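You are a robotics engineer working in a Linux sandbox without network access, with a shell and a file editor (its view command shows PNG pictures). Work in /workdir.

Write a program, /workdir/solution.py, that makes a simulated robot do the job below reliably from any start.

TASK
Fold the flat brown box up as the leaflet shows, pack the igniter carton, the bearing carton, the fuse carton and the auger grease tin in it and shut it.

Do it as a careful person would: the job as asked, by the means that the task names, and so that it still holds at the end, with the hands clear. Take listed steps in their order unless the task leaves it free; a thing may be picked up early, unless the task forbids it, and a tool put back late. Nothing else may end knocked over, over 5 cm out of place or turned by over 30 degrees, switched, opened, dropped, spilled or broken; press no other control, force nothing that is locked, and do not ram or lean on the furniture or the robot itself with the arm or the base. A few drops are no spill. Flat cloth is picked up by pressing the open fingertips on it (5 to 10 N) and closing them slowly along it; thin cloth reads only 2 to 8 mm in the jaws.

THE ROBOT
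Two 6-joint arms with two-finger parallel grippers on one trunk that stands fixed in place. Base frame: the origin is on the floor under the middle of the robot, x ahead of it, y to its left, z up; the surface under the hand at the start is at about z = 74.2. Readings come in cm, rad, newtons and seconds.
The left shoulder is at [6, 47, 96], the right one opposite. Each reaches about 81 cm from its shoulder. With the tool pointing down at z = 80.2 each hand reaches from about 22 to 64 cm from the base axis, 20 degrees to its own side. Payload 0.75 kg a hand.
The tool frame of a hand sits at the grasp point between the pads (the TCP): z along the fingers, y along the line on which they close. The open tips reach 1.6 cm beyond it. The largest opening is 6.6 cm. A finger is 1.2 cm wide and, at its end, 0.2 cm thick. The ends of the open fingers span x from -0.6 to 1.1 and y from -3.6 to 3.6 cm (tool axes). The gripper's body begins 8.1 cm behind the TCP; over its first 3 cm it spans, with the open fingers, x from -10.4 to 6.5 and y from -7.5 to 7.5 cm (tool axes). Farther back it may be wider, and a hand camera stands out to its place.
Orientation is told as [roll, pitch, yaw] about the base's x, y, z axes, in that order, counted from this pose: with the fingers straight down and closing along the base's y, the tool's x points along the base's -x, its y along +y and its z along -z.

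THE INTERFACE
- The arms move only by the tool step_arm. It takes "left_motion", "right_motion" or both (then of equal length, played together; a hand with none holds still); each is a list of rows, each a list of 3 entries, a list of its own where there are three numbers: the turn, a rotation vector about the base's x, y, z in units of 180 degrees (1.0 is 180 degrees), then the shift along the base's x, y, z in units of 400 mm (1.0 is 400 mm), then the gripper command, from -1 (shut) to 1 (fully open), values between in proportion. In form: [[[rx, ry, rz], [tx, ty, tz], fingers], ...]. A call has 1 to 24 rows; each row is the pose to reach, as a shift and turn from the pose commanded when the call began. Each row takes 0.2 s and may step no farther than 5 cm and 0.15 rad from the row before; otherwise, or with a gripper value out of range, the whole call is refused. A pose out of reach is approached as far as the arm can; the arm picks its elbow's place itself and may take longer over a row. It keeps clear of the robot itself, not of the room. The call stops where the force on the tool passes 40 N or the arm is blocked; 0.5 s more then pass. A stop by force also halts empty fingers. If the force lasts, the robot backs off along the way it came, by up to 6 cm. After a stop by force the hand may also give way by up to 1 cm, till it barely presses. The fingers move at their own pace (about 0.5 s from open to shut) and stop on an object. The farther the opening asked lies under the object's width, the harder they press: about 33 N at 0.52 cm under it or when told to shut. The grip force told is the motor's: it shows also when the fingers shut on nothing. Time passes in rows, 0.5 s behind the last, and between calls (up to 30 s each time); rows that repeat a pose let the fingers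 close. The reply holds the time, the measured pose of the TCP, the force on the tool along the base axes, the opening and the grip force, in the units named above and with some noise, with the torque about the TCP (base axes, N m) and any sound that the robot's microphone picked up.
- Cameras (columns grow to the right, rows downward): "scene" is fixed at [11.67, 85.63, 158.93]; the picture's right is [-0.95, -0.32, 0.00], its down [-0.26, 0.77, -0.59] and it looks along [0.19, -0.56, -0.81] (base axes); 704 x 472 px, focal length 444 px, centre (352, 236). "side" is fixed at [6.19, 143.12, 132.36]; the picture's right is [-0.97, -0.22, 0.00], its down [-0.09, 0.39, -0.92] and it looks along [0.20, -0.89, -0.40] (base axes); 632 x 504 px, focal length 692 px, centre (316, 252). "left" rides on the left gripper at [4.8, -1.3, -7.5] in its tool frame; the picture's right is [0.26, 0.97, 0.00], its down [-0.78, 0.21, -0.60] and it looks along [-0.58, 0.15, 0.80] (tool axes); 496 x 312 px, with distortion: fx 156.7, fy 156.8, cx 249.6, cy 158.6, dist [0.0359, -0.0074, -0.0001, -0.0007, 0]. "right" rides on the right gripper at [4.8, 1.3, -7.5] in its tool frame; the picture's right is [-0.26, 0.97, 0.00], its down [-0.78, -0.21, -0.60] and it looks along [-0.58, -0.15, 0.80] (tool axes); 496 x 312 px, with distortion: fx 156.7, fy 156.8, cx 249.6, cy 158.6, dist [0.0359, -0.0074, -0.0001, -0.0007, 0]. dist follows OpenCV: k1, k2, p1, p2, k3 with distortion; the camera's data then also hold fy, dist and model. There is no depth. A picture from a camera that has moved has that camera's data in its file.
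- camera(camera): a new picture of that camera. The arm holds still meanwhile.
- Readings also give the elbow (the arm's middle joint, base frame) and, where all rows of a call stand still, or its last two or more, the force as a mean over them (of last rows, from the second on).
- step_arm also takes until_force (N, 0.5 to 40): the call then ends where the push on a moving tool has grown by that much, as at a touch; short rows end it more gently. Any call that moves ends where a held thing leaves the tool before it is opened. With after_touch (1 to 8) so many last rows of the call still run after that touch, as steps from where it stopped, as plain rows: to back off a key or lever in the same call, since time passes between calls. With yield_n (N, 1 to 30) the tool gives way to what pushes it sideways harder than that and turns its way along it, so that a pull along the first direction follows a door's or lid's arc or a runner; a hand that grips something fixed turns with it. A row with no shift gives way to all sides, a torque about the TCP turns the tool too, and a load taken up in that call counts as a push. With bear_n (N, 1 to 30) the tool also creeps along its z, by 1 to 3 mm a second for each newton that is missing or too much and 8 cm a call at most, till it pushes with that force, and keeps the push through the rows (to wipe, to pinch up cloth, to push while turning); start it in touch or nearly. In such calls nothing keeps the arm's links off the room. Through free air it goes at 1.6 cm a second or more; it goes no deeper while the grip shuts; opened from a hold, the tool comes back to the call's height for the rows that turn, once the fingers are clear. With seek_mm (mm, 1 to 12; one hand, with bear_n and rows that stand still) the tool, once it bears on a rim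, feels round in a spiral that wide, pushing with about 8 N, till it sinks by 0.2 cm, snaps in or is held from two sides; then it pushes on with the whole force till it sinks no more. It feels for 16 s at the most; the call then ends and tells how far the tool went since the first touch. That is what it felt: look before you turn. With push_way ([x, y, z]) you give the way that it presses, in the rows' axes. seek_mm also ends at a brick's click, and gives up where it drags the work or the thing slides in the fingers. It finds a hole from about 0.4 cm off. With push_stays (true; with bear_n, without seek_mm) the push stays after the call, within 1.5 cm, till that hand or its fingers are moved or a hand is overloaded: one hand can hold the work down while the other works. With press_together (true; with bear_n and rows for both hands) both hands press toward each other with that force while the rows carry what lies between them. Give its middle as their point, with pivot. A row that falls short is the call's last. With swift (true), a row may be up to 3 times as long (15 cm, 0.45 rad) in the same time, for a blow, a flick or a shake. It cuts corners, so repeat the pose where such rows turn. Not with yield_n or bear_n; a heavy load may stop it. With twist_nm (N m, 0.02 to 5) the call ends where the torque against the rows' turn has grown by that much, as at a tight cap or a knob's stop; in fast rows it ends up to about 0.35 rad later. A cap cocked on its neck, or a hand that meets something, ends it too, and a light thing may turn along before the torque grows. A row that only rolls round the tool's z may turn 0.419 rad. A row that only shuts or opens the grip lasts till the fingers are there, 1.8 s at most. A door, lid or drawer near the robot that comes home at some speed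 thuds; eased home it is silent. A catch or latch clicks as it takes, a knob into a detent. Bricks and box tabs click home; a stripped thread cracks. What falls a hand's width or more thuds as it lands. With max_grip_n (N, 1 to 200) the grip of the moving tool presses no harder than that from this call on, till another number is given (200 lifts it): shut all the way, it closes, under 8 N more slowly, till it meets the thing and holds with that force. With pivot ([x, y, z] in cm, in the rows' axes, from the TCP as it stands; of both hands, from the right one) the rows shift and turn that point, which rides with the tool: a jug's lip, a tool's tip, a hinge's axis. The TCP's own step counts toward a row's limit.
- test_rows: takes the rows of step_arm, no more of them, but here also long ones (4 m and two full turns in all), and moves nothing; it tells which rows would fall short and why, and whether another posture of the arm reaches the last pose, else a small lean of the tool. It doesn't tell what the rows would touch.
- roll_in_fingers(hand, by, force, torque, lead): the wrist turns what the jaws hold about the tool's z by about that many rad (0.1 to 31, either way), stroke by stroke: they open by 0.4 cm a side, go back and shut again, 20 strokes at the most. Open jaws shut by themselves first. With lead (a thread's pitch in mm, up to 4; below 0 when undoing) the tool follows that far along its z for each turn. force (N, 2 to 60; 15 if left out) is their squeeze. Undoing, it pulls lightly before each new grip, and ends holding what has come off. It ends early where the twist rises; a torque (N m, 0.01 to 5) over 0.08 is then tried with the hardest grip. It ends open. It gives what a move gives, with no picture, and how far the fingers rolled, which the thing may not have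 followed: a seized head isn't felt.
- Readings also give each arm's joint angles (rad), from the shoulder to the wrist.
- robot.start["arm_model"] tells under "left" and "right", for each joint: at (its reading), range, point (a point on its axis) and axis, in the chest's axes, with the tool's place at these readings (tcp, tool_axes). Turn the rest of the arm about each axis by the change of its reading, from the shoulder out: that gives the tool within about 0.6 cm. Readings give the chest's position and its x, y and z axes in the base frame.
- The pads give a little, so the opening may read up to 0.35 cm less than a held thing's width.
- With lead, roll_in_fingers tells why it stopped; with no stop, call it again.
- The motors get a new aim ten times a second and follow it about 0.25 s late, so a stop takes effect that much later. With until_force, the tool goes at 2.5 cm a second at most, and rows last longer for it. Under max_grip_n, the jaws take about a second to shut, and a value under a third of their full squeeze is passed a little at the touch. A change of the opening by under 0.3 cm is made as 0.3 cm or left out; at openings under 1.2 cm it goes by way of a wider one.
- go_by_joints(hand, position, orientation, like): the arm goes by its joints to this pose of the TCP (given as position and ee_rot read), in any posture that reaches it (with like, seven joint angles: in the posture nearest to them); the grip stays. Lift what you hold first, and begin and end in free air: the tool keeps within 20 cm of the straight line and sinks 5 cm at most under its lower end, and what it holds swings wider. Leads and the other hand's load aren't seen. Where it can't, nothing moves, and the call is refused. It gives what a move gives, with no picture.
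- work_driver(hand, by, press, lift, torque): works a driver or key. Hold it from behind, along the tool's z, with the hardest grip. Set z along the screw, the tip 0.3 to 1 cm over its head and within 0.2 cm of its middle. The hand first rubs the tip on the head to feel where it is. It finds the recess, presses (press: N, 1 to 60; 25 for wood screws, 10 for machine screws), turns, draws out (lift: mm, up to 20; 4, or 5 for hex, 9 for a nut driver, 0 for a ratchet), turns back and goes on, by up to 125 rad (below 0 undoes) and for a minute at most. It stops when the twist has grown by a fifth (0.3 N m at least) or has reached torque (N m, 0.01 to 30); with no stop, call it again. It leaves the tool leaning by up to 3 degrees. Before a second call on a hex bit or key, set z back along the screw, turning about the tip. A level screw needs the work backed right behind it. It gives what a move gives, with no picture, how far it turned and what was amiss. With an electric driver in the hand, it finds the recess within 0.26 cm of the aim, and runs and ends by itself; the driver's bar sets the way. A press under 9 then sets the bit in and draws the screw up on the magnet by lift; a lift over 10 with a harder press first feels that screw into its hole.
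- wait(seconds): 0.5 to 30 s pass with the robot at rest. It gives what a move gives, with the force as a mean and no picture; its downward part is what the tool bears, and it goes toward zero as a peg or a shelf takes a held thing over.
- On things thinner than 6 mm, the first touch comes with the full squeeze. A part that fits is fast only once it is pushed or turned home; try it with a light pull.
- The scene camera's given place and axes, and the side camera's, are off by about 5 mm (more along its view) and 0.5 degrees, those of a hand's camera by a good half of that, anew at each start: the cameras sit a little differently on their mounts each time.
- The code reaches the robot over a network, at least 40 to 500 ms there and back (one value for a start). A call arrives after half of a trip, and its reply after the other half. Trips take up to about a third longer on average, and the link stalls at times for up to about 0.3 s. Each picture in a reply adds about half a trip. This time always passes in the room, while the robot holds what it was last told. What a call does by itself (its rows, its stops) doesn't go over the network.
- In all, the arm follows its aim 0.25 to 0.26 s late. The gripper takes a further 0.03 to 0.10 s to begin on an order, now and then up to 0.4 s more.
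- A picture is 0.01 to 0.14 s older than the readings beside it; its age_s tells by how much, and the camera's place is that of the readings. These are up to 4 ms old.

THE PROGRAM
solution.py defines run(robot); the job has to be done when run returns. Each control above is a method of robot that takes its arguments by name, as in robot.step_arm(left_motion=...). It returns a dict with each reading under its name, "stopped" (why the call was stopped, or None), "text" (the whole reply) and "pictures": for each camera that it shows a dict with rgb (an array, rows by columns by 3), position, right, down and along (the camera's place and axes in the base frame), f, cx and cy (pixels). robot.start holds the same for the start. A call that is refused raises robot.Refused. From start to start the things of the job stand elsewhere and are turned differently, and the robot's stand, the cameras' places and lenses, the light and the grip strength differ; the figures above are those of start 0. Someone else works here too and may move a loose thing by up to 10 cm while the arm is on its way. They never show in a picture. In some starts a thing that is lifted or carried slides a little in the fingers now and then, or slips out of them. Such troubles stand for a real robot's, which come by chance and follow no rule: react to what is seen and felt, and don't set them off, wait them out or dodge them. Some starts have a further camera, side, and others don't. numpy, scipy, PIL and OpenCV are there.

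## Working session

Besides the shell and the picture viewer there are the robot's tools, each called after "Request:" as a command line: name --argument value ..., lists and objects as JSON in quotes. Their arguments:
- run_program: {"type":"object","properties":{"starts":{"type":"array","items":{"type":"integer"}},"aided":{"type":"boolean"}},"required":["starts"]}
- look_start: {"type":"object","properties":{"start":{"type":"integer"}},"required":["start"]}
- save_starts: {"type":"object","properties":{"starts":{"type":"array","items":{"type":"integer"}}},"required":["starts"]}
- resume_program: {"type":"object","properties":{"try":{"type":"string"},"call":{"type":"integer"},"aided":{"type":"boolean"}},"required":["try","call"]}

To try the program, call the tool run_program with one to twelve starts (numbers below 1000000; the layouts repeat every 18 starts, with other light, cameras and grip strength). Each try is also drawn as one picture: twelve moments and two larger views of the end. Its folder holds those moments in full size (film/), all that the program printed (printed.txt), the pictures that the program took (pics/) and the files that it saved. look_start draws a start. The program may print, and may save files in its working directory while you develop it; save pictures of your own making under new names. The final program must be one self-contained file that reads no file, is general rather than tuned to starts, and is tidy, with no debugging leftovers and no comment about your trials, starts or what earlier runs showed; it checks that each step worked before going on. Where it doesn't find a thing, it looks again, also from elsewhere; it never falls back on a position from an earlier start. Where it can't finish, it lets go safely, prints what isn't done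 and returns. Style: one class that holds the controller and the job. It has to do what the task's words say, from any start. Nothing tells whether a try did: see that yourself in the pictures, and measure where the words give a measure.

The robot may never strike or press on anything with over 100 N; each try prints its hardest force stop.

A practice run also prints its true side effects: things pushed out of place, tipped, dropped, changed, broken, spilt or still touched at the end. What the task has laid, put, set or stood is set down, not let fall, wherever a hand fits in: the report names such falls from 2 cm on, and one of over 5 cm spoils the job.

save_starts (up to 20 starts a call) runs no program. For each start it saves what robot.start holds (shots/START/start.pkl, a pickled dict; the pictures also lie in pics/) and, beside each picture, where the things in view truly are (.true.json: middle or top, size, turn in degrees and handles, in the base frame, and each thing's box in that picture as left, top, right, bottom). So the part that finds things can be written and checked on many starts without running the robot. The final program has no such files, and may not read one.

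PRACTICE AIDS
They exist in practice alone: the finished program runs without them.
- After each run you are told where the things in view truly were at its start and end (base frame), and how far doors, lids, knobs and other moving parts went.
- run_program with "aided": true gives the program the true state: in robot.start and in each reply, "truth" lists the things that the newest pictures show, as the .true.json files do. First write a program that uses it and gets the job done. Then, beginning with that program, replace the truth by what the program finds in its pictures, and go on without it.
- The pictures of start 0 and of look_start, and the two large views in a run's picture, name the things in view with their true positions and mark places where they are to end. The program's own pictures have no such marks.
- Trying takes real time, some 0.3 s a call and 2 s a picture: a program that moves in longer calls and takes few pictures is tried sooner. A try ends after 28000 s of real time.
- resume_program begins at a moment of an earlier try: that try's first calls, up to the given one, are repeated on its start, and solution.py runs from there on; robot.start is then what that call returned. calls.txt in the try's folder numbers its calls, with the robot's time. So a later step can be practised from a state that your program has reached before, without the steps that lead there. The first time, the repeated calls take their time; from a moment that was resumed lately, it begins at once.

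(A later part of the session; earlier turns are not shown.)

Request:
run_program --starts '[108,109,110,111,112,113,114,115,116,117,118,119]'

```text
start 108: the program ran to its end; ended at 1240 s after 731 calls; force stops 0; side effects: none; picture: runs/078_start108/film.png
truly, at the start (base frame, cm): flat brown box middle [31.2, 32.9, 74.3], turned -3.0 degrees; igniter carton middle [24.9, -4.1, 75.3], turned -105.0 degrees; flat brown box inside top [31.2, 33.0, 74.5], turned -3.0 degrees; bearing carton middle [33.6, -17.2, 75.2], turned 5.0 degrees; fuse carton middle [45.9, 7.2, 75.2], turned 137.0 degrees; auger grease tin middle [47.9, -8.9, 75.3], turned 30.0 degrees; flat brown box right side middle [43.8, 32.2, 74.3], turned to 0.0 degrees (shut 90.0, open 0.0); flat brown box front wall middle [30.7, 21.2, 74.3], turned to -0.0 degrees (shut 90.0, open 0.0); flat brown box right front ear middle [43.2, 20.5, 74.3], turned to -0.0 degrees (shut 90.0, open 0.0); flat brown box wall top middle [30.5, 18.5, 74.3], turned to -0.0 degrees (shut 90.0, open 0.0); flat brown box right back ear middle [44.4, 43.8, 74.3], turned to 0.0 degrees (shut 90.0, open 0.0); flat brown box back wall middle [31.8, 44.5, 74.3], turned to -0.0 degrees (shut 90.0, open 0.0); flat brown box inner wall middle [30.4, 15.7, 74.3], turned to 0.0 degrees (shut 90.0, open 0.0); flat brown box left side middle [18.6, 33.5, 74.3], turned to 0.0 degrees (shut 90.0, open 0.0); flat brown box left front ear middle [18.1, 21.7, 74.3], turned to -0.0 degrees (shut 90.0, open 0.0); box leaflet middle [66.6, 29.3, 87.5], turned -101.0 degrees
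truly, at the end (base frame, cm): flat brown box inside top [34.6, -3.8, 74.5], turned -3.0 degrees; flat brown box wall top middle [34.1, -12.9, 79.3], turned to 85.1 degrees (shut 90.0, open 0.0); flat brown box front wall middle [34.1, -13.2, 76.8], turned to 89.4 degrees (shut 90.0, open 0.0); flat brown box inner wall middle [34.2, -12.5, 76.9], turned to 94.1 degrees (shut 90.0, open 0.0); flat brown box lid flap middle [34.2, -12.0, 76.6], turned to 85.1 degrees (shut 90.0, open 0.0); flat brown box back wall middle [35.0, 5.2, 76.8], turned to 87.6 degrees (shut 90.0, open 0.0); flat brown box lid middle [34.6, -3.3, 78.9], turned to 94.6 degrees (shut 90.0, open 0.0); flat brown box left side middle [24.5, -3.5, 76.8], turned to 90.6 degrees (shut 90.0, open 0.0); flat brown box right side middle [44.7, -4.5, 76.8], turned to 90.2 degrees (shut 90.0, open 0.0); box leaflet middle [66.6, 29.3, 87.5], turned -101.0 degrees
truly, parts that move: flat brown box right side turns from 90 (shut) to 0 (open) degrees: 0 at the start, 0 to 144.5 on the way, 90.2 at the end; flat brown box front wall turns from 90 (shut) to 0 (open) degrees: -0 at the start, -0 to 90.5 on the way, 89.4 at the end; flat brown box right front ear turns from 90 (shut) to 0 (open) degrees: -0 at the start, -23.7 to 156.9 on the way, 89.6 at the end; flat brown box wall top turns from 90 (shut) to 0 (open) degrees: -0 at the start, -0 to 97.5 on the way, 85.1 at the end; flat brown box right back ear turns from 90 (shut) to 0 (open) degrees: 0 at the start, -23.7 to 163 on the way, 90 at the end; flat brown box back wall turns from 90 (shut) to 0 (open) degrees: -0 at the start, -0.6 to 90.5 on the way, 87.6 at the end; flat brown box inner wall turns from 90 (shut) to 0 (open) degrees: 0 at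 the start, 0 to 109.9 on the way, 94.1 at the end; flat brown box left side turns from 90 (shut) to 0 (open) degrees: 0 at the start, 0 to 147.2 on the way, 90.6 at the end
The box is folded, packed and shut.

start 109: the program ran to its end; ended at 1009 s after 641 calls; force stops 0; side effects: none; picture: runs/078_start109/film.png
truly, at the start (base frame, cm): flat brown box middle [43.3, 11.5, 74.3], turned 9.0 degrees; igniter carton middle [39.8, -28.2, 75.3], turned 156.0 degrees; flat brown box inside top [43.2, 11.7, 74.5], turned 9.0 degrees; bearing carton middle [59.5, -22.8, 75.2], turned 119.0 degrees; fuse carton middle [44.1, -19.2, 75.2], turned -176.0 degrees; auger grease tin middle [36.7, -40.7, 75.3], turned -98.0 degrees; flat brown box left front ear middle [32.8, -2.1, 74.3], turned to -0.0 degrees (shut 90.0, open 0.0); flat brown box left side middle [30.8, 9.5, 74.3], turned to 0.0 degrees (shut 90.0, open 0.0); flat brown box front wall middle [45.2, 0.1, 74.3], turned to -0.0 degrees (shut 90.0, open 0.0); flat brown box wall top middle [45.6, -2.7, 74.3], turned to -0.0 degrees (shut 90.0, open 0.0); flat brown box inner wall middle [46.1, -5.4, 74.3], turned to 0.0 degrees (shut 90.0, open 0.0); flat brown box left back ear middle [28.9, 20.9, 74.3], turned to 0.0 degrees (shut 90.0, open 0.0); flat brown box back wall middle [41.3, 23.0, 74.3], turned to -0.0 degrees (shut 90.0, open 0.0); flat brown box right front ear middle [57.6, 2.0, 74.3], turned to -0.0 degrees (shut 90.0, open 0.0); flat brown box right side middle [55.7, 13.6, 74.3], turned to 0.0 degrees (shut 90.0, open 0.0); flat brown box left lid wing middle [28.0, 32.4, 74.3], turned to 0.0 degrees (shut 90.0, open 0.0)
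truly, at the end (base frame, cm): flat brown box inside top [34.4, -4.4, 74.5], turned -4.0 degrees; flat brown box wall top middle [33.7, -13.4, 79.3], turned to 84.8 degrees (shut 90.0, open 0.0); flat brown box front wall middle [33.7, -13.7, 76.8], turned to 89.4 degrees (shut 90.0, open 0.0); flat brown box inner wall middle [33.7, -13.0, 76.9], turned to 94.3 degrees (shut 90.0, open 0.0); flat brown box lid flap middle [33.8, -12.6, 76.6], turned to 85.1 degrees (shut 90.0, open 0.0); flat brown box back wall middle [35.1, 4.7, 76.8], turned to 87.6 degrees (shut 90.0, open 0.0); flat brown box lid middle [34.4, -3.9, 78.9], turned to 94.6 degrees (shut 90.0, open 0.0); flat brown box left side middle [24.3, -3.8, 76.8], turned to 90.8 degrees (shut 90.0, open 0.0); flat brown box right side middle [44.5, -5.3, 76.8], turned to 90.2 degrees (shut 90.0, open 0.0); box leaflet middle [76.7, 14.2, 87.5], turned -83.0 degrees
truly, parts that move: flat brown box left front ear turns from 90 (shut) to 0 (open) degrees: -0 at the start, -27.8 to 159.2 on the way, 89.6 at the end; flat brown box left side turns from 90 (shut) to 0 (open) degrees: 0 at the start, 0 to 145.9 on the way, 90.8 at the end; flat brown box front wall turns from 90 (shut) to 0 (open) degrees: -0 at the start, -0 to 90 on the way, 89.4 at the end; flat brown box wall top turns from 90 (shut) to 0 (open) degrees: -0 at the start, -0 to 97.5 on the way, 84.8 at the end; flat brown box inner wall turns from 90 (shut) to 0 (open) degrees: 0 at the start, 0 to 110.1 on the way, 94.3 at the end; flat brown box left back ear turns from 90 (shut) to 0 (open) degrees: 0 at the start, -27.8 to 161.9 on the way, 89.5 at the end; flat brown box back wall turns from 90 (shut) to 0 (open) degrees: -0 at the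 start, -1.1 to 90.5 on the way, 87.6 at the end; flat brown box right front ear turns from 90 (shut) to 0 (open) degrees: -0 at the start, -25.9 to 158.6 on the way, 89.6 at the end
The box is folded, packed and shut.

start 110: the program ran to its end; ended at 77 s after 44 calls; force stops 0; side effects: none; picture: runs/078_start110/film.png
truly, at the start (base frame, cm): flat brown box middle [34.2, 27.7, 74.3], turned 4.0 degrees; igniter carton middle [37.6, -15.4, 75.3], turned 122.0 degrees; flat brown box inside top [34.2, 27.9, 74.5], turned 4.0 degrees; bearing carton middle [24.6, -11.0, 75.2], turned -21.0 degrees; fuse carton middle [25.6, 0.9, 75.2], turned 69.0 degrees; auger grease tin middle [44.5, 2.8, 75.3], turned 21.0 degrees; flat brown box right side middle [46.8, 28.5, 74.3], turned to 0.0 degrees (shut 90.0, open 0.0); flat brown box back wall middle [33.5, 39.3, 74.3], turned to -0.0 degrees (shut 90.0, open 0.0); flat brown box front wall middle [34.9, 16.1, 74.3], turned to -0.0 degrees (shut 90.0, open 0.0); flat brown box right back ear middle [46.1, 40.0, 74.3], turned to 0.0 degrees (shut 90.0, open 0.0); flat brown box inner wall middle [35.3, 10.6, 74.3], turned to 0.0 degrees (shut 90.0, open 0.0); flat brown box right front ear middle [47.5, 16.8, 74.3], turned to -0.0 degrees (shut 90.0, open 0.0); flat brown box wall top middle [35.1, 13.3, 74.3], turned to -0.0 degrees (shut 90.0, open 0.0); flat brown box left side middle [21.6, 26.9, 74.3], turned to 0.0 degrees (shut 90.0, open 0.0); box leaflet middle [60.0, 43.4, 87.5], turned -87.0 degrees; flat brown box left back ear middle [20.9, 38.5, 74.3], turned to 0.0 degrees (shut 90.0, open 0.0)
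truly, at the end (base frame, cm): flat brown box middle [34.2, 27.7, 74.3], turned 4.0 degrees; igniter carton middle [32.6, -14.3, 75.8], turned 112.0 degrees; flat brown box inside top [34.2, 27.9, 74.5], turned 4.0 degrees; bearing carton middle [24.6, -11.0, 75.2], turned -21.0 degrees; fuse carton middle [25.6, 0.9, 75.2], turned 69.0 degrees; auger grease tin middle [44.5, 2.8, 75.3], turned 21.0 degrees; flat brown box front wall middle [34.9, 16.1, 74.3], turned to -0.0 degrees (shut 90.0, open 0.0); flat brown box left front ear middle [22.3, 15.2, 74.3], turned to -0.0 degrees (shut 90.0, open 0.0); flat brown box left side middle [21.6, 26.9, 74.3], turned to 0.0 degrees (shut 90.0, open 0.0); flat brown box wall top middle [35.1, 13.3, 74.3], turned to -0.0 degrees (shut 90.0, open 0.0); flat brown box inner wall middle [35.3, 10.6, 74.3], turned to 0.0 degrees (shut 90.0, open 0.0); flat brown box back wall middle [33.5, 39.3, 74.3], turned to -0.0 degrees (shut 90.0, open 0.0); flat brown box left back ear middle [20.9, 38.5, 74.3], turned to 0.0 degrees (shut 90.0, open 0.0); flat brown box right front ear middle [47.5, 16.8, 74.3], turned to -0.0 degrees (shut 90.0, open 0.0); flat brown box right side middle [46.8, 28.5, 74.3], turned to 0.0 degrees (shut 90.0, open 0.0); flat brown box right back ear middle [46.1, 40.0, 74.3], turned to 0.0 degrees (shut 90.0, open 0.0)
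truly, parts that move: flat brown box right side turns from 90 (shut) to 0 (open) degrees: 0 at the start, 0 to 0 on the way, 0 at the end; flat brown box back wall turns from 90 (shut) to 0 (open) degrees: -0 at the start, -0 to -0 on the way, -0 at the end; flat brown box front wall turns from 90 (shut) to 0 (open) degrees: -0 at the start, -0 to -0 on the way, -0 at the end; flat brown box right back ear turns from 90 (shut) to 0 (open) degrees: 0 at the start, 0 to 0 on the way, 0 at the end; flat brown box inner wall turns from 90 (shut) to 0 (open) degrees: 0 at the start, 0 to 0 on the way, 0 at the end; flat brown box right front ear turns from 90 (shut) to 0 (open) degrees: -0 at the start, -0 to -0 on the way, -0 at the end; flat brown box wall top turns from 90 (shut) to 0 (open) degrees: -0 at the start, -0 to -0 on the way, -0 at the end; flat brown box left side turns from 90 (shut) to 0 (open) degrees: 0 at the start, 0 to 0 on the way, 0 at the end
Stopped: the igniter carton is not to be seen. Not done: making room on the table, folding the far side, folding the near side, folding the front ears, folding the front wall, folding the back ears, folding the back wall, folding the lid's wings and flap, packing, shutting the lid.

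start 111: the program ran to its end; ended at 1092 s after 672 calls; force stops 0; side effects: none; picture: runs/078_start111/film.png
truly, at the start (base frame, cm): flat brown box middle [33.9, 24.9, 74.3], turned -19.0 degrees; igniter carton middle [33.7, -7.4, 75.3], turned 100.0 degrees; flat brown box inside top [34.0, 25.0, 74.5], turned -19.0 degrees; bearing carton middle [23.4, -6.1, 75.2], turned -85.0 degrees; fuse carton middle [35.3, -20.1, 75.2], turned 176.0 degrees; auger grease tin middle [44.0, -5.2, 75.3], turned 112.0 degrees; flat brown box right side middle [45.8, 20.7, 74.3], turned to 0.0 degrees (shut 90.0, open 0.0); flat brown box front wall middle [30.1, 13.9, 74.3], turned to -0.0 degrees (shut 90.0, open 0.0); flat brown box right front ear middle [41.9, 9.6, 74.3], turned to -0.0 degrees (shut 90.0, open 0.0); flat brown box wall top middle [29.1, 11.3, 74.3], turned to -0.0 degrees (shut 90.0, open 0.0); flat brown box inner wall middle [28.2, 8.7, 74.3], turned to 0.0 degrees (shut 90.0, open 0.0); box leaflet middle [62.9, 17.9, 87.5], turned -101.0 degrees; flat brown box back wall middle [37.8, 35.8, 74.3], turned to -0.0 degrees (shut 90.0, open 0.0); flat brown box right back ear middle [49.7, 31.6, 74.3], turned to 0.0 degrees (shut 90.0, open 0.0); flat brown box left side middle [22.0, 29.1, 74.3], turned to 0.0 degrees (shut 90.0, open 0.0); flat brown box left front ear middle [18.1, 18.0, 74.3], turned to -0.0 degrees (shut 90.0, open 0.0)
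truly, at the end (base frame, cm): flat brown box inside top [33.8, -4.0, 74.5], turned -4.0 degrees; flat brown box wall top middle [33.2, -13.0, 79.3], turned to 82.2 degrees (shut 90.0, open 0.0); flat brown box front wall middle [33.2, -13.3, 76.8], turned to 89.5 degrees (shut 90.0, open 0.0); flat brown box inner wall middle [33.3, -12.6, 76.9], turned to 96.9 degrees (shut 90.0, open 0.0); flat brown box lid flap middle [33.3, -12.2, 76.6], turned to 85.1 degrees (shut 90.0, open 0.0); flat brown box back wall middle [34.4, 5.1, 76.8], turned to 87.6 degrees (shut 90.0, open 0.0); flat brown box lid middle [33.9, -3.5, 78.9], turned to 94.6 degrees (shut 90.0, open 0.0); flat brown box left side middle [23.7, -3.5, 76.8], turned to 90.9 degrees (shut 90.0, open 0.0); flat brown box right side middle [44.0, -4.8, 76.8], turned to 90.0 degrees (shut 90.0, open 0.0); box leaflet middle [63.0, 17.9, 87.5], turned -101.0 degrees
truly, parts that move: flat brown box right side turns from 90 (shut) to 0 (open) degrees: 0 at the start, 0 to 147 on the way, 90 at the end; flat brown box front wall turns from 90 (shut) to 0 (open) degrees: -0 at the start, -0 to 90 on the way, 89.5 at the end; flat brown box right front ear turns from 90 (shut) to 0 (open) degrees: -0 at the start, -27.9 to 158.8 on the way, 89.6 at the end; flat brown box wall top turns from 90 (shut) to 0 (open) degrees: -0 at the start, -0.1 to 97.4 on the way, 82.2 at the end; flat brown box inner wall turns from 90 (shut) to 0 (open) degrees: 0 at the start, 0 to 110 on the way, 96.9 at the end; flat brown box back wall turns from 90 (shut) to 0 (open) degrees: -0 at the start, -1.4 to 90.5 on the way, 87.6 at the end; flat brown box right back ear turns from 90 (shut) to 0 (open) degrees: 0 at the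 start, -27.9 to 164.6 on the way, 90 at the end; flat brown box left side turns from 90 (shut) to 0 (open) degrees: 0 at the start, 0 to 146 on the way, 90.9 at the end
The box is folded, packed and shut.

start 112: the program ran to its end; ended at 1041 s after 688 calls; force stops 2, the hardest at 40 N; side effects: none; picture: runs/078_start112/film.png
truly, at the start (base frame, cm): flat brown box middle [36.3, 9.4, 74.3], turned 3.0 degrees; igniter carton middle [39.6, -16.9, 75.3], turned -72.0 degrees; flat brown box inside top [36.3, 9.5, 74.5], turned 3.0 degrees; bearing carton middle [51.0, -24.7, 75.2], turned 140.0 degrees; fuse carton middle [36.7, -28.7, 75.2], turned -78.0 degrees; auger grease tin middle [53.1, -12.4, 75.3], turned -42.0 degrees; flat brown box left side middle [23.7, 8.6, 74.3], turned to 0.0 degrees (shut 90.0, open 0.0); flat brown box front wall middle [37.0, -2.3, 74.3], turned to -0.0 degrees (shut 90.0, open 0.0); flat brown box back wall middle [35.7, 21.0, 74.3], turned to -0.0 degrees (shut 90.0, open 0.0); flat brown box wall top middle [37.2, -5.0, 74.3], turned to -0.0 degrees (shut 90.0, open 0.0); flat brown box left front ear middle [24.5, -3.1, 74.3], turned to -0.0 degrees (shut 90.0, open 0.0); flat brown box right side middle [48.9, 10.1, 74.3], turned to 0.0 degrees (shut 90.0, open 0.0); flat brown box inner wall middle [37.4, -7.8, 74.3], turned to 0.0 degrees (shut 90.0, open 0.0); flat brown box left back ear middle [23.1, 20.2, 74.3], turned to 0.0 degrees (shut 90.0, open 0.0); flat brown box right front ear middle [49.6, -1.6, 74.3], turned to -0.0 degrees (shut 90.0, open 0.0); flat brown box right back ear middle [48.2, 21.7, 74.3], turned to 0.0 degrees (shut 90.0, open 0.0)
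truly, at the end (base frame, cm): flat brown box inside top [34.3, -4.0, 74.5], turned -4.0 degrees; flat brown box wall top middle [33.7, -13.0, 79.3], turned to 85.8 degrees (shut 90.0, open 0.0); flat brown box front wall middle [33.6, -13.3, 76.8], turned to 89.4 degrees (shut 90.0, open 0.0); flat brown box inner wall middle [33.7, -12.6, 76.9], turned to 93.4 degrees (shut 90.0, open 0.0); flat brown box lid flap middle [33.7, -12.2, 76.6], turned to 85.1 degrees (shut 90.0, open 0.0); flat brown box back wall middle [34.9, 5.1, 76.8], turned to 87.6 degrees (shut 90.0, open 0.0); flat brown box lid middle [34.3, -3.5, 78.9], turned to 94.6 degrees (shut 90.0, open 0.0); flat brown box left lid wing middle [24.7, -3.1, 77.0], turned to 92.8 degrees (shut 90.0, open 0.0); flat brown box left side middle [24.1, -3.5, 76.8], turned to 90.4 degrees (shut 90.0, open 0.0); flat brown box right side middle [44.4, -4.8, 76.8], turned to 90.3 degrees (shut 90.0, open 0.0); box leaflet middle [76.3, 11.2, 87.5], turned -80.0 degrees
truly, parts that move: flat brown box left side turns from 90 (shut) to 0 (open) degrees: 0 at the start, 0 to 145.8 on the way, 90.4 at the end; flat brown box front wall turns from 90 (shut) to 0 (open) degrees: -0 at the start, -0.4 to 90 on the way, 89.4 at the end; flat brown box back wall turns from 90 (shut) to 0 (open) degrees: -0 at the start, -0.8 to 90.5 on the way, 87.6 at the end; flat brown box wall top turns from 90 (shut) to 0 (open) degrees: -0 at the start, -0 to 97.5 on the way, 85.8 at the end; flat brown box left front ear turns from 90 (shut) to 0 (open) degrees: -0 at the start, -26.3 to 157.2 on the way, 89.6 at the end; flat brown box right side turns from 90 (shut) to 0 (open) degrees: 0 at the start, 0 to 145.2 on the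 way, 90.3 at the end; flat brown box inner wall turns from 90 (shut) to 0 (open) degrees: 0 at the start, 0 to 110.3 on the way, 93.4 at the end; flat brown box left back ear turns from 90 (shut) to 0 (open) degrees: 0 at the start, -26.3 to 163.2 on the way, 89.5 at the end
The box is folded, packed and shut.

start 113: the program ran to its end; ended at 1007 s after 671 calls; force stops 0; side effects: none; picture: runs/078_start113/film.png
truly, at the start (base frame, cm): flat brown box middle [47.6, 28.1, 74.3], turned 20.0 degrees; igniter carton middle [39.0, -0.2, 75.3], turned 118.0 degrees; flat brown box inside top [47.6, 28.2, 74.5], turned 20.0 degrees; bearing carton middle [51.8, -13.1, 75.2], turned 29.0 degrees; fuse carton middle [27.9, -6.9, 75.2], turned 99.0 degrees; auger grease tin middle [50.7, -1.7, 75.3], turned -59.0 degrees; flat brown box left side middle [35.8, 23.8, 74.3], turned to 0.0 degrees (shut 90.0, open 0.0); flat brown box left front ear middle [39.8, 12.7, 74.3], turned to -0.0 degrees (shut 90.0, open 0.0); flat brown box left back ear middle [31.9, 34.7, 74.3], turned to 0.0 degrees (shut 90.0, open 0.0); flat brown box front wall middle [51.6, 17.1, 74.3], turned to -0.0 degrees (shut 90.0, open 0.0); flat brown box wall top middle [52.5, 14.5, 74.3], turned to -0.0 degrees (shut 90.0, open 0.0); flat brown box inner wall middle [53.5, 11.9, 74.3], turned to 0.0 degrees (shut 90.0, open 0.0); flat brown box back wall middle [43.7, 39.0, 74.3], turned to -0.0 degrees (shut 90.0, open 0.0); flat brown box left lid wing middle [28.9, 45.8, 74.3], turned to 0.0 degrees (shut 90.0, open 0.0); flat brown box right side middle [59.5, 32.3, 74.3], turned to 0.0 degrees (shut 90.0, open 0.0); flat brown box right front ear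 middle [63.5, 21.3, 74.3], turned to -0.0 degrees (shut 90.0, open 0.0)
truly, at the end (base frame, cm): flat brown box middle [34.4, -5.2, 74.3], turned -3.0 degrees; flat brown box inside top [34.4, -5.1, 74.5], turned -3.0 degrees; flat brown box wall top middle [33.9, -14.1, 79.3], turned to 81.2 degrees (shut 90.0, open 0.0); flat brown box front wall middle [33.9, -14.4, 76.8], turned to 89.5 degrees (shut 90.0, open 0.0); flat brown box inner wall middle [33.9, -13.7, 76.9], turned to 97.9 degrees (shut 90.0, open 0.0); flat brown box lid flap middle [33.9, -13.3, 76.6], turned to 85.1 degrees (shut 90.0, open 0.0); flat brown box back wall middle [34.9, 4.0, 76.8], turned to 87.6 degrees (shut 90.0, open 0.0); flat brown box left back ear middle [27.5, 4.0, 76.8], turned to 89.5 degrees (shut 90.0, open 0.0); flat brown box lid middle [34.4, -4.5, 78.9], turned to 94.6 degrees (shut 90.0, open 0.0); flat brown box left lid wing middle [24.9, -4.3, 77.0], turned to 95.3 degrees (shut 90.0, open 0.0); flat brown box left side middle [24.3, -4.7, 76.8], turned to 90.7 degrees (shut 90.0, open 0.0); flat brown box right side middle [44.5, -5.8, 76.8], turned to 90.2 degrees (shut 90.0, open 0.0)
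truly, parts that move: flat brown box left side turns from 90 (shut) to 0 (open) degrees: 0 at the start, 0 to 147.4 on the way, 90.7 at the end; flat brown box left front ear turns from 90 (shut) to 0 (open) degrees: -0 at the start, -31 to 158.2 on the way, 89.6 at the end; flat brown box left back ear turns from 90 (shut) to 0 (open) degrees: 0 at the start, -30.9 to 163.5 on the way, 89.5 at the end; flat brown box front wall turns from 90 (shut) to 0 (open) degrees: -0 at the start, -0 to 90 on the way, 89.5 at the end; flat brown box wall top turns from 90 (shut) to 0 (open) degrees: -0 at the start, -0 to 97.4 on the way, 81.2 at the end; flat brown box inner wall turns from 90 (shut) to 0 (open) degrees: 0 at the start, 0 to 110.3 on the way, 97.9 at the end; flat brown box back wall turns from 90 (shut) to 0 (open) degrees: -0 at the start, -1.1 to 90.5 on the way, 87.6 at the end; flat brown box left lid wing turns from 90 (shut) to 0 (open) degrees: 0 at the start, 0 to 172 on the way, 95.3 at the end
The box is folded, packed and shut.

start 114: the program ran to its end; ended at 1015 s after 635 calls; force stops 0; side effects: none; picture: runs/078_start114/film.png
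truly, at the start (base frame, cm): flat brown box middle [38.7, 18.2, 74.3], turned -11.0 degrees; igniter carton middle [28.8, -9.0, 75.3], turned -131.0 degrees; flat brown box inside top [38.7, 18.4, 74.5], turned -11.0 degrees; bearing carton middle [54.3, -9.2, 75.2], turned 97.0 degrees; fuse carton middle [47.2, -16.6, 75.2], turned 105.0 degrees; auger grease tin middle [45.0, -8.5, 75.3], turned 15.0 degrees; flat brown box inner wall middle [35.5, 1.3, 74.3], turned to 0.0 degrees (shut 90.0, open 0.0); flat brown box wall top middle [36.0, 4.0, 74.3], turned to -0.0 degrees (shut 90.0, open 0.0); flat brown box front wall middle [36.6, 6.8, 74.3], turned to -0.0 degrees (shut 90.0, open 0.0); flat brown box left side middle [26.3, 20.5, 74.3], turned to 0.0 degrees (shut 90.0, open 0.0); flat brown box left front ear middle [24.1, 9.0, 74.3], turned to -0.0 degrees (shut 90.0, open 0.0); flat brown box right front ear middle [48.9, 4.3, 74.3], turned to -0.0 degrees (shut 90.0, open 0.0); flat brown box left back ear middle [28.4, 31.9, 74.3], turned to 0.0 degrees (shut 90.0, open 0.0); flat brown box back wall middle [40.8, 29.6, 74.3], turned to -0.0 degrees (shut 90.0, open 0.0); flat brown box right side middle [51.1, 15.9, 74.3], turned to 0.0 degrees (shut 90.0, open 0.0); flat brown box right back ear middle [53.2, 27.3, 74.3], turned to 0.0 degrees (shut 90.0, open 0.0)
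truly, at the end (base frame, cm): flat brown box inside top [34.1, -5.3, 74.5], turned -4.0 degrees; flat brown box wall top middle [33.5, -14.3, 79.3], turned to 86.4 degrees (shut 90.0, open 0.0); flat brown box front wall middle [33.5, -14.6, 76.8], turned to 89.4 degrees (shut 90.0, open 0.0); flat brown box inner wall middle [33.5, -13.9, 76.9], turned to 92.7 degrees (shut 90.0, open 0.0); flat brown box lid flap middle [33.6, -13.4, 76.6], turned to 85.1 degrees (shut 90.0, open 0.0); flat brown box back wall middle [34.6, 3.8, 76.8], turned to 87.6 degrees (shut 90.0, open 0.0); flat brown box lid middle [34.1, -4.7, 78.9], turned to 94.6 degrees (shut 90.0, open 0.0); flat brown box left side middle [24.0, -4.8, 76.8], turned to 90.9 degrees (shut 90.0, open 0.0); flat brown box right side middle [44.2, -6.1, 76.8], turned to 90.6 degrees (shut 90.0, open 0.0); box leaflet middle [69.4, 24.2, 87.5], turned -100.0 degrees
truly, parts that move: flat brown box inner wall turns from 90 (shut) to 0 (open) degrees: 0 at the start, 0 to 109.9 on the way, 92.7 at the end; flat brown box wall top turns from 90 (shut) to 0 (open) degrees: -0 at the start, -0 to 97.4 on the way, 86.4 at the end; flat brown box front wall turns from 90 (shut) to 0 (open) degrees: -0 at the start, -0.2 to 90.1 on the way, 89.4 at the end; flat brown box left side turns from 90 (shut) to 0 (open) degrees: 0 at the start, 0 to 148.9 on the way, 90.9 at the end; flat brown box left front ear turns from 90 (shut) to 0 (open) degrees: -0 at the start, -39.6 to 157.5 on the way, 89.6 at the end; flat brown box right front ear turns from 90 (shut) to 0 (open) degrees: -0 at the start, -27.9 to 157.3 on the way, 89.6 at the end; flat brown box left back ear turns from 90 (shut) to 0 (open) degrees: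 0 at the start, -39.6 to 164.3 on the way, 90 at the end; flat brown box back wall turns from 90 (shut) to 0 (open) degrees: -0 at the start, -0.5 to 90.5 on the way, 87.6 at the end
The box is folded, packed and shut.

start 115: the program ran to its end; ended at 1015 s after 631 calls; force stops 0; side effects: none; picture: runs/078_start115/film.png
truly, at the start (base frame, cm): flat brown box middle [30.8, 24.1, 74.3], turned 9.0 degrees; igniter carton middle [30.9, -3.2, 75.3], turned -84.0 degrees; flat brown box inside top [30.7, 24.2, 74.5], turned 9.0 degrees; bearing carton middle [33.1, -21.1, 75.2], turned -47.0 degrees; fuse carton middle [42.0, -1.7, 75.2], turned 94.0 degrees; auger grease tin middle [39.0, -10.4, 75.3], turned 59.0 degrees; flat brown box right side middle [43.2, 26.1, 74.3], turned to 0.0 degrees (shut 90.0, open 0.0); flat brown box front wall middle [32.7, 12.6, 74.3], turned to -0.0 degrees (shut 90.0, open 0.0); flat brown box right front ear middle [45.1, 14.5, 74.3], turned to -0.0 degrees (shut 90.0, open 0.0); flat brown box wall top middle [33.1, 9.8, 74.3], turned to -0.0 degrees (shut 90.0, open 0.0); flat brown box inner wall middle [33.6, 7.1, 74.3], turned to 0.0 degrees (shut 90.0, open 0.0); flat brown box back wall middle [28.9, 35.5, 74.3], turned to -0.0 degrees (shut 90.0, open 0.0); flat brown box right back ear middle [41.3, 37.5, 74.3], turned to 0.0 degrees (shut 90.0, open 0.0); box leaflet middle [62.1, 31.1, 87.5], turned -88.0 degrees; flat brown box left side middle [18.3, 22.0, 74.3], turned to 0.0 degrees (shut 90.0, open 0.0); flat brown box left front ear middle [20.3, 10.4, 74.3], turned to -0.0 degrees (shut 90.0, open 0.0)
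truly, at the end (base frame, cm): flat brown box inside top [34.6, -5.0, 74.5], turned -3.0 degrees; flat brown box wall top middle [34.1, -14.0, 79.3], turned to 83.7 degrees (shut 90.0, open 0.0); flat brown box front wall middle [34.1, -14.3, 76.8], turned to 89.5 degrees (shut 90.0, open 0.0); flat brown box inner wall middle [34.1, -13.6, 76.9], turned to 95.4 degrees (shut 90.0, open 0.0); flat brown box lid flap middle [34.1, -13.2, 76.6], turned to 85.1 degrees (shut 90.0, open 0.0); flat brown box back wall middle [35.1, 4.1, 76.8], turned to 87.6 degrees (shut 90.0, open 0.0); flat brown box lid middle [34.6, -4.5, 78.9], turned to 94.6 degrees (shut 90.0, open 0.0); flat brown box left side middle [24.5, -4.6, 76.8], turned to 90.9 degrees (shut 90.0, open 0.0); flat brown box right lid wing middle [44.1, -5.3, 77.0], turned to 95.0 degrees (shut 90.0, open 0.0); flat brown box right side middle [44.7, -5.8, 76.8], turned to 90.0 degrees (shut 90.0, open 0.0); box leaflet middle [62.2, 31.1, 87.5], turned -88.0 degrees
truly, parts that move: flat brown box right side turns from 90 (shut) to 0 (open) degrees: 0 at the start, 0 to 145 on the way, 90 at the end; flat brown box front wall turns from 90 (shut) to 0 (open) degrees: -0 at the start, -0.5 to 89.9 on the way, 89.5 at the end; flat brown box right front ear turns from 90 (shut) to 0 (open) degrees: -0 at the start, -24.9 to 157.4 on the way, 89.6 at the end; flat brown box wall top turns from 90 (shut) to 0 (open) degrees: -0 at the start, -0.1 to 97.4 on the way, 83.7 at the end; flat brown box inner wall turns from 90 (shut) to 0 (open) degrees: 0 at the start, 0 to 108.8 on the way, 95.4 at the end; flat brown box back wall turns from 90 (shut) to 0 (open) degrees: -0 at the start, -1 to 90.5 on the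 way, 87.6 at the end; flat brown box right back ear turns from 90 (shut) to 0 (open) degrees: 0 at the start, -24.8 to 164 on the way, 90 at the end; flat brown box left side turns from 90 (shut) to 0 (open) degrees: 0 at the start, 0 to 146 on the way, 90.9 at the end
The box is folded, packed and shut.

start 116: the program ran to its end; ended at 1000 s after 629 calls; force stops 0; side effects: none; picture: runs/078_start116/film.png
truly, at the start (base frame, cm): flat brown box middle [28.5, 28.2, 74.3], turned 4.0 degrees; igniter carton middle [29.8, -0.2, 75.3], turned 6.0 degrees; flat brown box inside top [28.5, 28.4, 74.5], turned 4.0 degrees; bearing carton middle [24.4, -9.7, 75.2], turned -98.0 degrees; fuse carton middle [40.3, -20.4, 75.2], turned -111.0 degrees; auger grease tin middle [44.3, 0.4, 75.3], turned 168.0 degrees; flat brown box inner wall middle [29.8, 11.1, 74.3], turned to 0.0 degrees (shut 90.0, open 0.0); flat brown box wall top middle [29.6, 13.8, 74.3], turned to -0.0 degrees (shut 90.0, open 0.0); flat brown box right side middle [41.1, 29.2, 74.3], turned to 0.0 degrees (shut 90.0, open 0.0); flat brown box front wall middle [29.4, 16.6, 74.3], turned to -0.0 degrees (shut 90.0, open 0.0); flat brown box right front ear middle [42.0, 17.5, 74.3], turned to -0.0 degrees (shut 90.0, open 0.0); flat brown box back wall middle [27.6, 39.8, 74.3], turned to -0.0 degrees (shut 90.0, open 0.0); flat brown box right back ear middle [40.2, 40.7, 74.3], turned to 0.0 degrees (shut 90.0, open 0.0); flat brown box left side middle [15.9, 27.2, 74.3], turned to 0.0 degrees (shut 90.0, open 0.0); flat brown box left front ear middle [16.8, 15.5, 74.3], turned to -0.0 degrees (shut 90.0, open 0.0); box leaflet middle [64.6, 27.3, 87.5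], turned -103.0 degrees
truly, at the end (base frame, cm): flat brown box inside top [34.5, -4.7, 74.5], turned -3.0 degrees; flat brown box wall top middle [34.0, -13.7, 79.3], turned to 83.4 degrees (shut 90.0, open 0.0); flat brown box front wall middle [34.0, -14.1, 76.8], turned to 89.5 degrees (shut 90.0, open 0.0); flat brown box inner wall middle [34.0, -13.3, 76.9], turned to 95.7 degrees (shut 90.0, open 0.0); flat brown box lid flap middle [34.0, -12.9, 76.6], turned to 85.2 degrees (shut 90.0, open 0.0); flat brown box back wall middle [35.0, 4.4, 76.8], turned to 87.6 degrees (shut 90.0, open 0.0); flat brown box lid middle [34.5, -4.2, 78.9], turned to 94.6 degrees (shut 90.0, open 0.0); flat brown box left side middle [24.4, -4.3, 76.8], turned to 90.9 degrees (shut 90.0, open 0.0); flat brown box right lid wing middle [44.0, -5.0, 77.0], turned to 95.5 degrees (shut 90.0, open 0.0); flat brown box right side middle [44.6, -5.5, 76.8], turned to 89.6 degrees (shut 90.0, open 0.0); box leaflet middle [64.8, 27.3, 87.5], turned -103.0 degrees
truly, parts that move: flat brown box inner wall turns from 90 (shut) to 0 (open) degrees: 0 at the start, 0 to 108.8 on the way, 95.7 at the end; flat brown box wall top turns from 90 (shut) to 0 (open) degrees: -0 at the start, -0 to 97.4 on the way, 83.4 at the end; flat brown box right side turns from 90 (shut) to 0 (open) degrees: 0 at the start, 0 to 145.1 on the way, 89.6 at the end; flat brown box front wall turns from 90 (shut) to 0 (open) degrees: -0 at the start, -0 to 90.1 on the way, 89.5 at the end; flat brown box right front ear turns from 90 (shut) to 0 (open) degrees: -0 at the start, -25.1 to 156.7 on the way, 89.6 at the end; flat brown box back wall turns from 90 (shut) to 0 (open) degrees: -0 at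 the start, -0.6 to 90.5 on the way, 87.6 at the end; flat brown box right back ear turns from 90 (shut) to 0 (open) degrees: 0 at the start, -25.1 to 164.6 on the way, 90 at the end; flat brown box left side turns from 90 (shut) to 0 (open) degrees: 0 at the start, 0 to 147.6 on the way, 90.9 at the end
The box is folded, packed and shut.

start 117: the program ran to its end; ended at 1035 s after 662 calls; force stops 0; side effects: none; picture: runs/078_start117/film.png
truly, at the start (base frame, cm): flat brown box middle [28.5, 15.0, 74.3], turned 23.0 degrees; igniter carton middle [35.4, -37.2, 75.3], turned 180.0 degrees; flat brown box inside top [28.4, 15.2, 74.5], turned 23.0 degrees; bearing carton middle [21.9, -25.7, 75.2], turned -153.0 degrees; fuse carton middle [43.8, -10.2, 75.2], turned 83.0 degrees; auger grease tin middle [25.2, -14.2, 75.3], turned -73.0 degrees; flat brown box front wall middle [33.0, 4.3, 74.3], turned to -0.0 degrees (shut 90.0, open 0.0); flat brown box wall top middle [34.0, 1.7, 74.3], turned to -0.0 degrees (shut 90.0, open 0.0); flat brown box inner wall middle [35.1, -0.8, 74.3], turned to -0.0 degrees (shut 90.0, open 0.0); flat brown box right front ear middle [44.6, 9.0, 74.3], turned to -0.0 degrees (shut 90.0, open 0.0); flat brown box left front ear middle [21.4, -0.7, 74.3], turned to -0.0 degrees (shut 90.0, open 0.0); flat brown box right side middle [40.2, 19.8, 74.3], turned to 0.0 degrees (shut 90.0, open 0.0); flat brown box left side middle [16.8, 10.2, 74.3], turned to 0.0 degrees (shut 90.0, open 0.0); box leaflet middle [60.7, 19.2, 87.5], turned -87.0 degrees; flat brown box back wall middle [24.0, 25.8, 74.3], turned to -0.0 degrees (shut 90.0, open 0.0); flat brown box right back ear middle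 [35.7, 30.5, 74.3], turned to 0.0 degrees (shut 90.0, open 0.0)
truly, at the end (base frame, cm): flat brown box inside top [34.4, -4.2, 74.5], turned -3.0 degrees; flat brown box wall top middle [34.0, -13.2, 79.3], turned to 81.2 degrees (shut 90.0, open 0.0); flat brown box front wall middle [34.0, -13.5, 76.8], turned to 89.5 degrees (shut 90.0, open 0.0); flat brown box inner wall middle [34.0, -12.8, 76.9], turned to 97.9 degrees (shut 90.0, open 0.0); flat brown box lid flap middle [34.1, -12.3, 76.6], turned to 85.1 degrees (shut 90.0, open 0.0); flat brown box back wall middle [34.8, 4.9, 76.8], turned to 87.6 degrees (shut 90.0, open 0.0); flat brown box lid middle [34.5, -3.6, 78.9], turned to 94.6 degrees (shut 90.0, open 0.0); flat brown box left lid wing middle [24.9, -3.5, 77.0], turned to 93.5 degrees (shut 90.0, open 0.0); flat brown box left side middle [24.3, -3.9, 76.8], turned to 90.2 degrees (shut 90.0, open 0.0); flat brown box right lid wing middle [43.9, -4.3, 77.0], turned to 95.8 degrees (shut 90.0, open 0.0); flat brown box right side middle [44.5, -4.8, 76.8], turned to 90.7 degrees (shut 90.0, open 0.0); box leaflet middle [60.7, 19.2, 87.5], turned -87.0 degrees
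truly, parts that move: flat brown box front wall turns from 90 (shut) to 0 (open) degrees: -0 at the start, -0 to 89.9 on the way, 89.5 at the end; flat brown box wall top turns from 90 (shut) to 0 (open) degrees: -0 at the start, -0 to 97.5 on the way, 81.2 at the end; flat brown box inner wall turns from 90 (shut) to 0 (open) degrees: -0 at the start, -0 to 108.5 on the way, 97.9 at the end; flat brown box right front ear turns from 90 (shut) to 0 (open) degrees: -0 at the start, -27.9 to 157.1 on the way, 89.6 at the end; flat brown box left front ear turns from 90 (shut) to 0 (open) degrees: -0 at the start, -26.3 to 157 on the way, 89.6 at the end; flat brown box right side turns from 90 (shut) to 0 (open) degrees: 0 at the start, 0 to 146.5 on the way, 90.7 at the end; flat brown box left side turns from 90 (shut) to 0 (open) degrees: 0 at the start, 0 to 145.9 on the way, 90.2 at the end; flat brown box back wall turns from 90 (shut) to 0 (open) degrees: -0 at the start, -0.8 to 90.5 on the way, 87.6 at the end
The box is folded, packed and shut.

start 118: the program ran to its end; ended at 1164 s after 649 calls; force stops 0; side effects: none; picture: runs/078_start118/film.png
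truly, at the start (base frame, cm): flat brown box middle [38.1, 10.4, 74.3], turned 0.0 degrees; igniter carton middle [33.0, -20.9, 75.3], turned 33.0 degrees; flat brown box inside top [38.1, 10.6, 74.5], turned 0.0 degrees; bearing carton middle [33.4, -35.6, 75.2], turned -99.0 degrees; fuse carton middle [44.6, -30.0, 75.2], turned -36.0 degrees; auger grease tin middle [56.9, -8.2, 75.3], turned -125.0 degrees; flat brown box inner wall middle [38.2, -6.7, 74.3], turned to 0.0 degrees (shut 90.0, open 0.0); flat brown box wall top middle [38.2, -4.0, 74.3], turned to -0.0 degrees (shut 90.0, open 0.0); flat brown box left side middle [25.5, 10.3, 74.3], turned to 0.0 degrees (shut 90.0, open 0.0); flat brown box front wall middle [38.2, -1.2, 74.3], turned to -0.0 degrees (shut 90.0, open 0.0); flat brown box left front ear middle [25.6, -1.4, 74.3], turned to -0.0 degrees (shut 90.0, open 0.0); flat brown box left back ear middle [25.5, 21.9, 74.3], turned to 0.0 degrees (shut 90.0, open 0.0); flat brown box right front ear middle [50.8, -1.3, 74.3], turned to -0.0 degrees (shut 90.0, open 0.0); flat brown box back wall middle [38.0, 22.0, 74.3], turned to -0.0 degrees (shut 90.0, open 0.0); flat brown box right side middle [50.7, 10.5, 74.3], turned to 0.0 degrees (shut 90.0, open 0.0); flat brown box left lid wing middle [26.4, 33.4, 74.3], turned to 0.0 degrees (shut 90.0, open 0.0)
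truly, at the end (base frame, cm): flat brown box inside top [34.2, -4.1, 74.5], turned -3.0 degrees; flat brown box wall top middle [33.7, -13.1, 79.3], turned to 82.6 degrees (shut 90.0, open 0.0); flat brown box front wall middle [33.7, -13.5, 76.8], turned to 89.5 degrees (shut 90.0, open 0.0); flat brown box inner wall middle [33.7, -12.7, 76.9], turned to 96.4 degrees (shut 90.0, open 0.0); flat brown box lid flap middle [33.8, -12.3, 76.6], turned to 85.1 degrees (shut 90.0, open 0.0); flat brown box back wall middle [34.8, 5.0, 76.8], turned to 87.6 degrees (shut 90.0, open 0.0); flat brown box lid middle [34.3, -3.6, 78.9], turned to 94.6 degrees (shut 90.0, open 0.0); flat brown box left lid wing middle [24.8, -3.3, 77.0], turned to 96.0 degrees (shut 90.0, open 0.0); flat brown box left side middle [24.1, -3.7, 76.8], turned to 90.2 degrees (shut 90.0, open 0.0); flat brown box right lid wing middle [43.8, -4.4, 77.0], turned to 95.4 degrees (shut 90.0, open 0.0); flat brown box right side middle [44.4, -4.9, 76.8], turned to 90.1 degrees (shut 90.0, open 0.0); box leaflet middle [65.6, 20.1, 87.5], turned -85.0 degrees
truly, parts that move: flat brown box inner wall turns from 90 (shut) to 0 (open) degrees: 0 at the start, 0 to 109.8 on the way, 96.4 at the end; flat brown box wall top turns from 90 (shut) to 0 (open) degrees: -0 at the start, -0 to 97.5 on the way, 82.6 at the end; flat brown box left side turns from 90 (shut) to 0 (open) degrees: 0 at the start, 0 to 150 on the way, 90.2 at the end; flat brown box front wall turns from 90 (shut) to 0 (open) degrees: -0 at the start, -1.4 to 90 on the way, 89.5 at the end; flat brown box left front ear turns from 90 (shut) to 0 (open) degrees: -0 at the start, -41.6 to 157.4 on the way, 89.6 at the end; flat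 brown box left back ear turns from 90 (shut) to 0 (open) degrees: 0 at the start, -41.5 to 162.9 on the way, 90 at the end; flat brown box right front ear turns from 90 (shut) to 0 (open) degrees: -0 at the start, -20.1 to 155.5 on the way, 89.6 at the end; flat brown box back wall turns from 90 (shut) to 0 (open) degrees: -0 at the start, -1 to 90.5 on the way, 87.6 at the end
The box is folded, packed and shut.

start 119: the program ran to its end; ended at 1078 s after 684 calls; force stops 0; side effects: none; picture: runs/078_start119/film.png
truly, at the start (base frame, cm): flat brown box middle [34.3, 12.0, 74.3], turned 9.0 degrees; igniter carton middle [41.0, -10.7, 75.3], turned 24.0 degrees; flat brown box inside top [34.2, 12.2, 74.5], turned 9.0 degrees; bearing carton middle [46.8, -24.1, 75.2], turned 48.0 degrees; fuse carton middle [57.3, -8.2, 75.2], turned 66.0 degrees; auger grease tin middle [32.9, -19.4, 75.3], turned -171.0 degrees; flat brown box front wall middle [36.1, 0.6, 74.3], turned to -0.0 degrees (shut 90.0, open 0.0); flat brown box left side middle [21.8, 10.1, 74.3], turned to 0.0 degrees (shut 90.0, open 0.0); flat brown box back wall middle [32.4, 23.5, 74.3], turned to -0.0 degrees (shut 90.0, open 0.0); flat brown box right side middle [46.7, 14.0, 74.3], turned to 0.0 degrees (shut 90.0, open 0.0); flat brown box wall top middle [36.5, -2.2, 74.3], turned to -0.0 degrees (shut 90.0, open 0.0); flat brown box left front ear middle [23.6, -1.5, 74.3], turned to -0.0 degrees (shut 90.0, open 0.0); flat brown box inner wall middle [36.9, -4.9, 74.3], turned to 0.0 degrees (shut 90.0, open 0.0); flat brown box left back ear middle [20.0, 21.5, 74.3], turned to 0.0 degrees (shut 90.0, open 0.0); flat brown box right front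 ear middle [48.5, 2.4, 74.3], turned to -0.0 degrees (shut 90.0, open 0.0); flat brown box right back ear middle [44.9, 25.4, 74.3], turned to 0.0 degrees (shut 90.0, open 0.0)
truly, at the end (base frame, cm): flat brown box inside top [34.5, -4.9, 74.5], turned -3.0 degrees; flat brown box wall top middle [34.0, -13.9, 79.3], turned to 84.5 degrees (shut 90.0, open 0.0); flat brown box front wall middle [34.0, -14.2, 76.8], turned to 89.4 degrees (shut 90.0, open 0.0); flat brown box inner wall middle [34.0, -13.5, 76.9], turned to 94.7 degrees (shut 90.0, open 0.0); flat brown box lid flap middle [34.0, -13.1, 76.6], turned to 85.1 degrees (shut 90.0, open 0.0); flat brown box back wall middle [35.0, 4.2, 76.8], turned to 87.6 degrees (shut 90.0, open 0.0); flat brown box lid middle [34.5, -4.4, 78.9], turned to 94.6 degrees (shut 90.0, open 0.0); flat brown box left lid wing middle [24.9, -4.1, 77.0], turned to 93.3 degrees (shut 90.0, open 0.0); flat brown box left side middle [24.3, -4.5, 76.8], turned to 90.0 degrees (shut 90.0, open 0.0); flat brown box right side middle [44.6, -5.6, 76.8], turned to 90.6 degrees (shut 90.0, open 0.0); box leaflet middle [69.3, 26.0, 87.5], turned -97.0 degrees
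truly, parts that move: flat brown box front wall turns from 90 (shut) to 0 (open) degrees: -0 at the start, -1.4 to 90.3 on the way, 89.4 at the end; flat brown box left side turns from 90 (shut) to 0 (open) degrees: 0 at the start, 0 to 148 on the way, 90 at the end; flat brown box back wall turns from 90 (shut) to 0 (open) degrees: -0 at the start, -0.5 to 90.5 on the way, 87.6 at the end; flat brown box right side turns from 90 (shut) to 0 (open) degrees: 0 at the start, 0 to 142.3 on the way, 90.6 at the end; flat brown box wall top turns from 90 (shut) to 0 (open) degrees: -0 at the start, -0 to 97.6 on the way, 84.5 at the end; flat brown box left front ear turns from 90 (shut) to 0 (open) degrees: -0 at the start, -35.5 to 158.1 on the way, 89.6 at the end; flat brown box inner wall turns from 90 (shut) to 0 (open) degrees: 0 at the start, 0 to 109.7 on the way, 94.7 at the end; flat brown box left back ear turns from 90 (shut) to 0 (open) degrees: 0 at the start, -35.5 to 162.4 on the way, 90 at the end
The box is folded, packed and shut.
```

```bash
cd /workdir; cut -c1-260 runs/078_start110/calls.txt | sed -n 10,46p; ls runs/078_start110 runs/078_start110/pics; grep -n -i "stop\|force on" runs/078_start112/calls.txt | cut -c1-300
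```

```text
10 17.1 s step_arm
11 17.2 s camera
12 17.4 s camera
13 23.4 s step_arm
14 23.5 s camera
15 25.6 s step_arm
16 26.8 s step_arm
17 29.1 s step_arm
18 31.9 s step_arm
19 33.3 s step_arm
20 34.7 s step_arm
21 36.1 s step_arm
22 37.6 s step_arm
23 37.7 s camera
24 41.4 s step_arm
25 41.5 s camera
26 45.2 s step_arm
27 45.3 s camera
28 49.1 s step_arm
29 49.2 s camera
30 51.8 s step_arm
31 51.9 s camera
32 57.4 s step_arm
33 58.4 s step_arm
34 58.5 s camera
35 62.3 s step_arm
36 62.4 s camera
37 66.3 s step_arm
38 66.4 s camera
39 70.6 s step_arm
40 70.7 s camera
41 72.2 s step_arm
42 73.7 s step_arm
43 75.5 s step_arm
44 77.3 s step_arm
runs/078_start110:
calls.txt
film
film.png
pics
printed.txt
solution.py

runs/078_start110/pics:
000_left.json
000_left.png
000_right.json
000_right.png
000_scene.json
000_scene.png
000_side.json
000_side.png
002_left.json
002_left.png
003_right.json
003_right.png
006_left.json
006_left.png
007_right.json
007_right.png
010_left.json
010_left.png
011_right.json
011_right.png
013_left.json
013_left.png
014_right.json
014_right.png
017_right.json
017_right.png
028_right.json
028_right.png
031_right.json
031_right.png
033_right.json
033_right.png
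036_right.json
036_right.png
038_right.json
038_right.png
042_right.json
042_right.png
044_right.json
044_right.png
047_right.json
047_right.png
049_right.json
049_right.png
```

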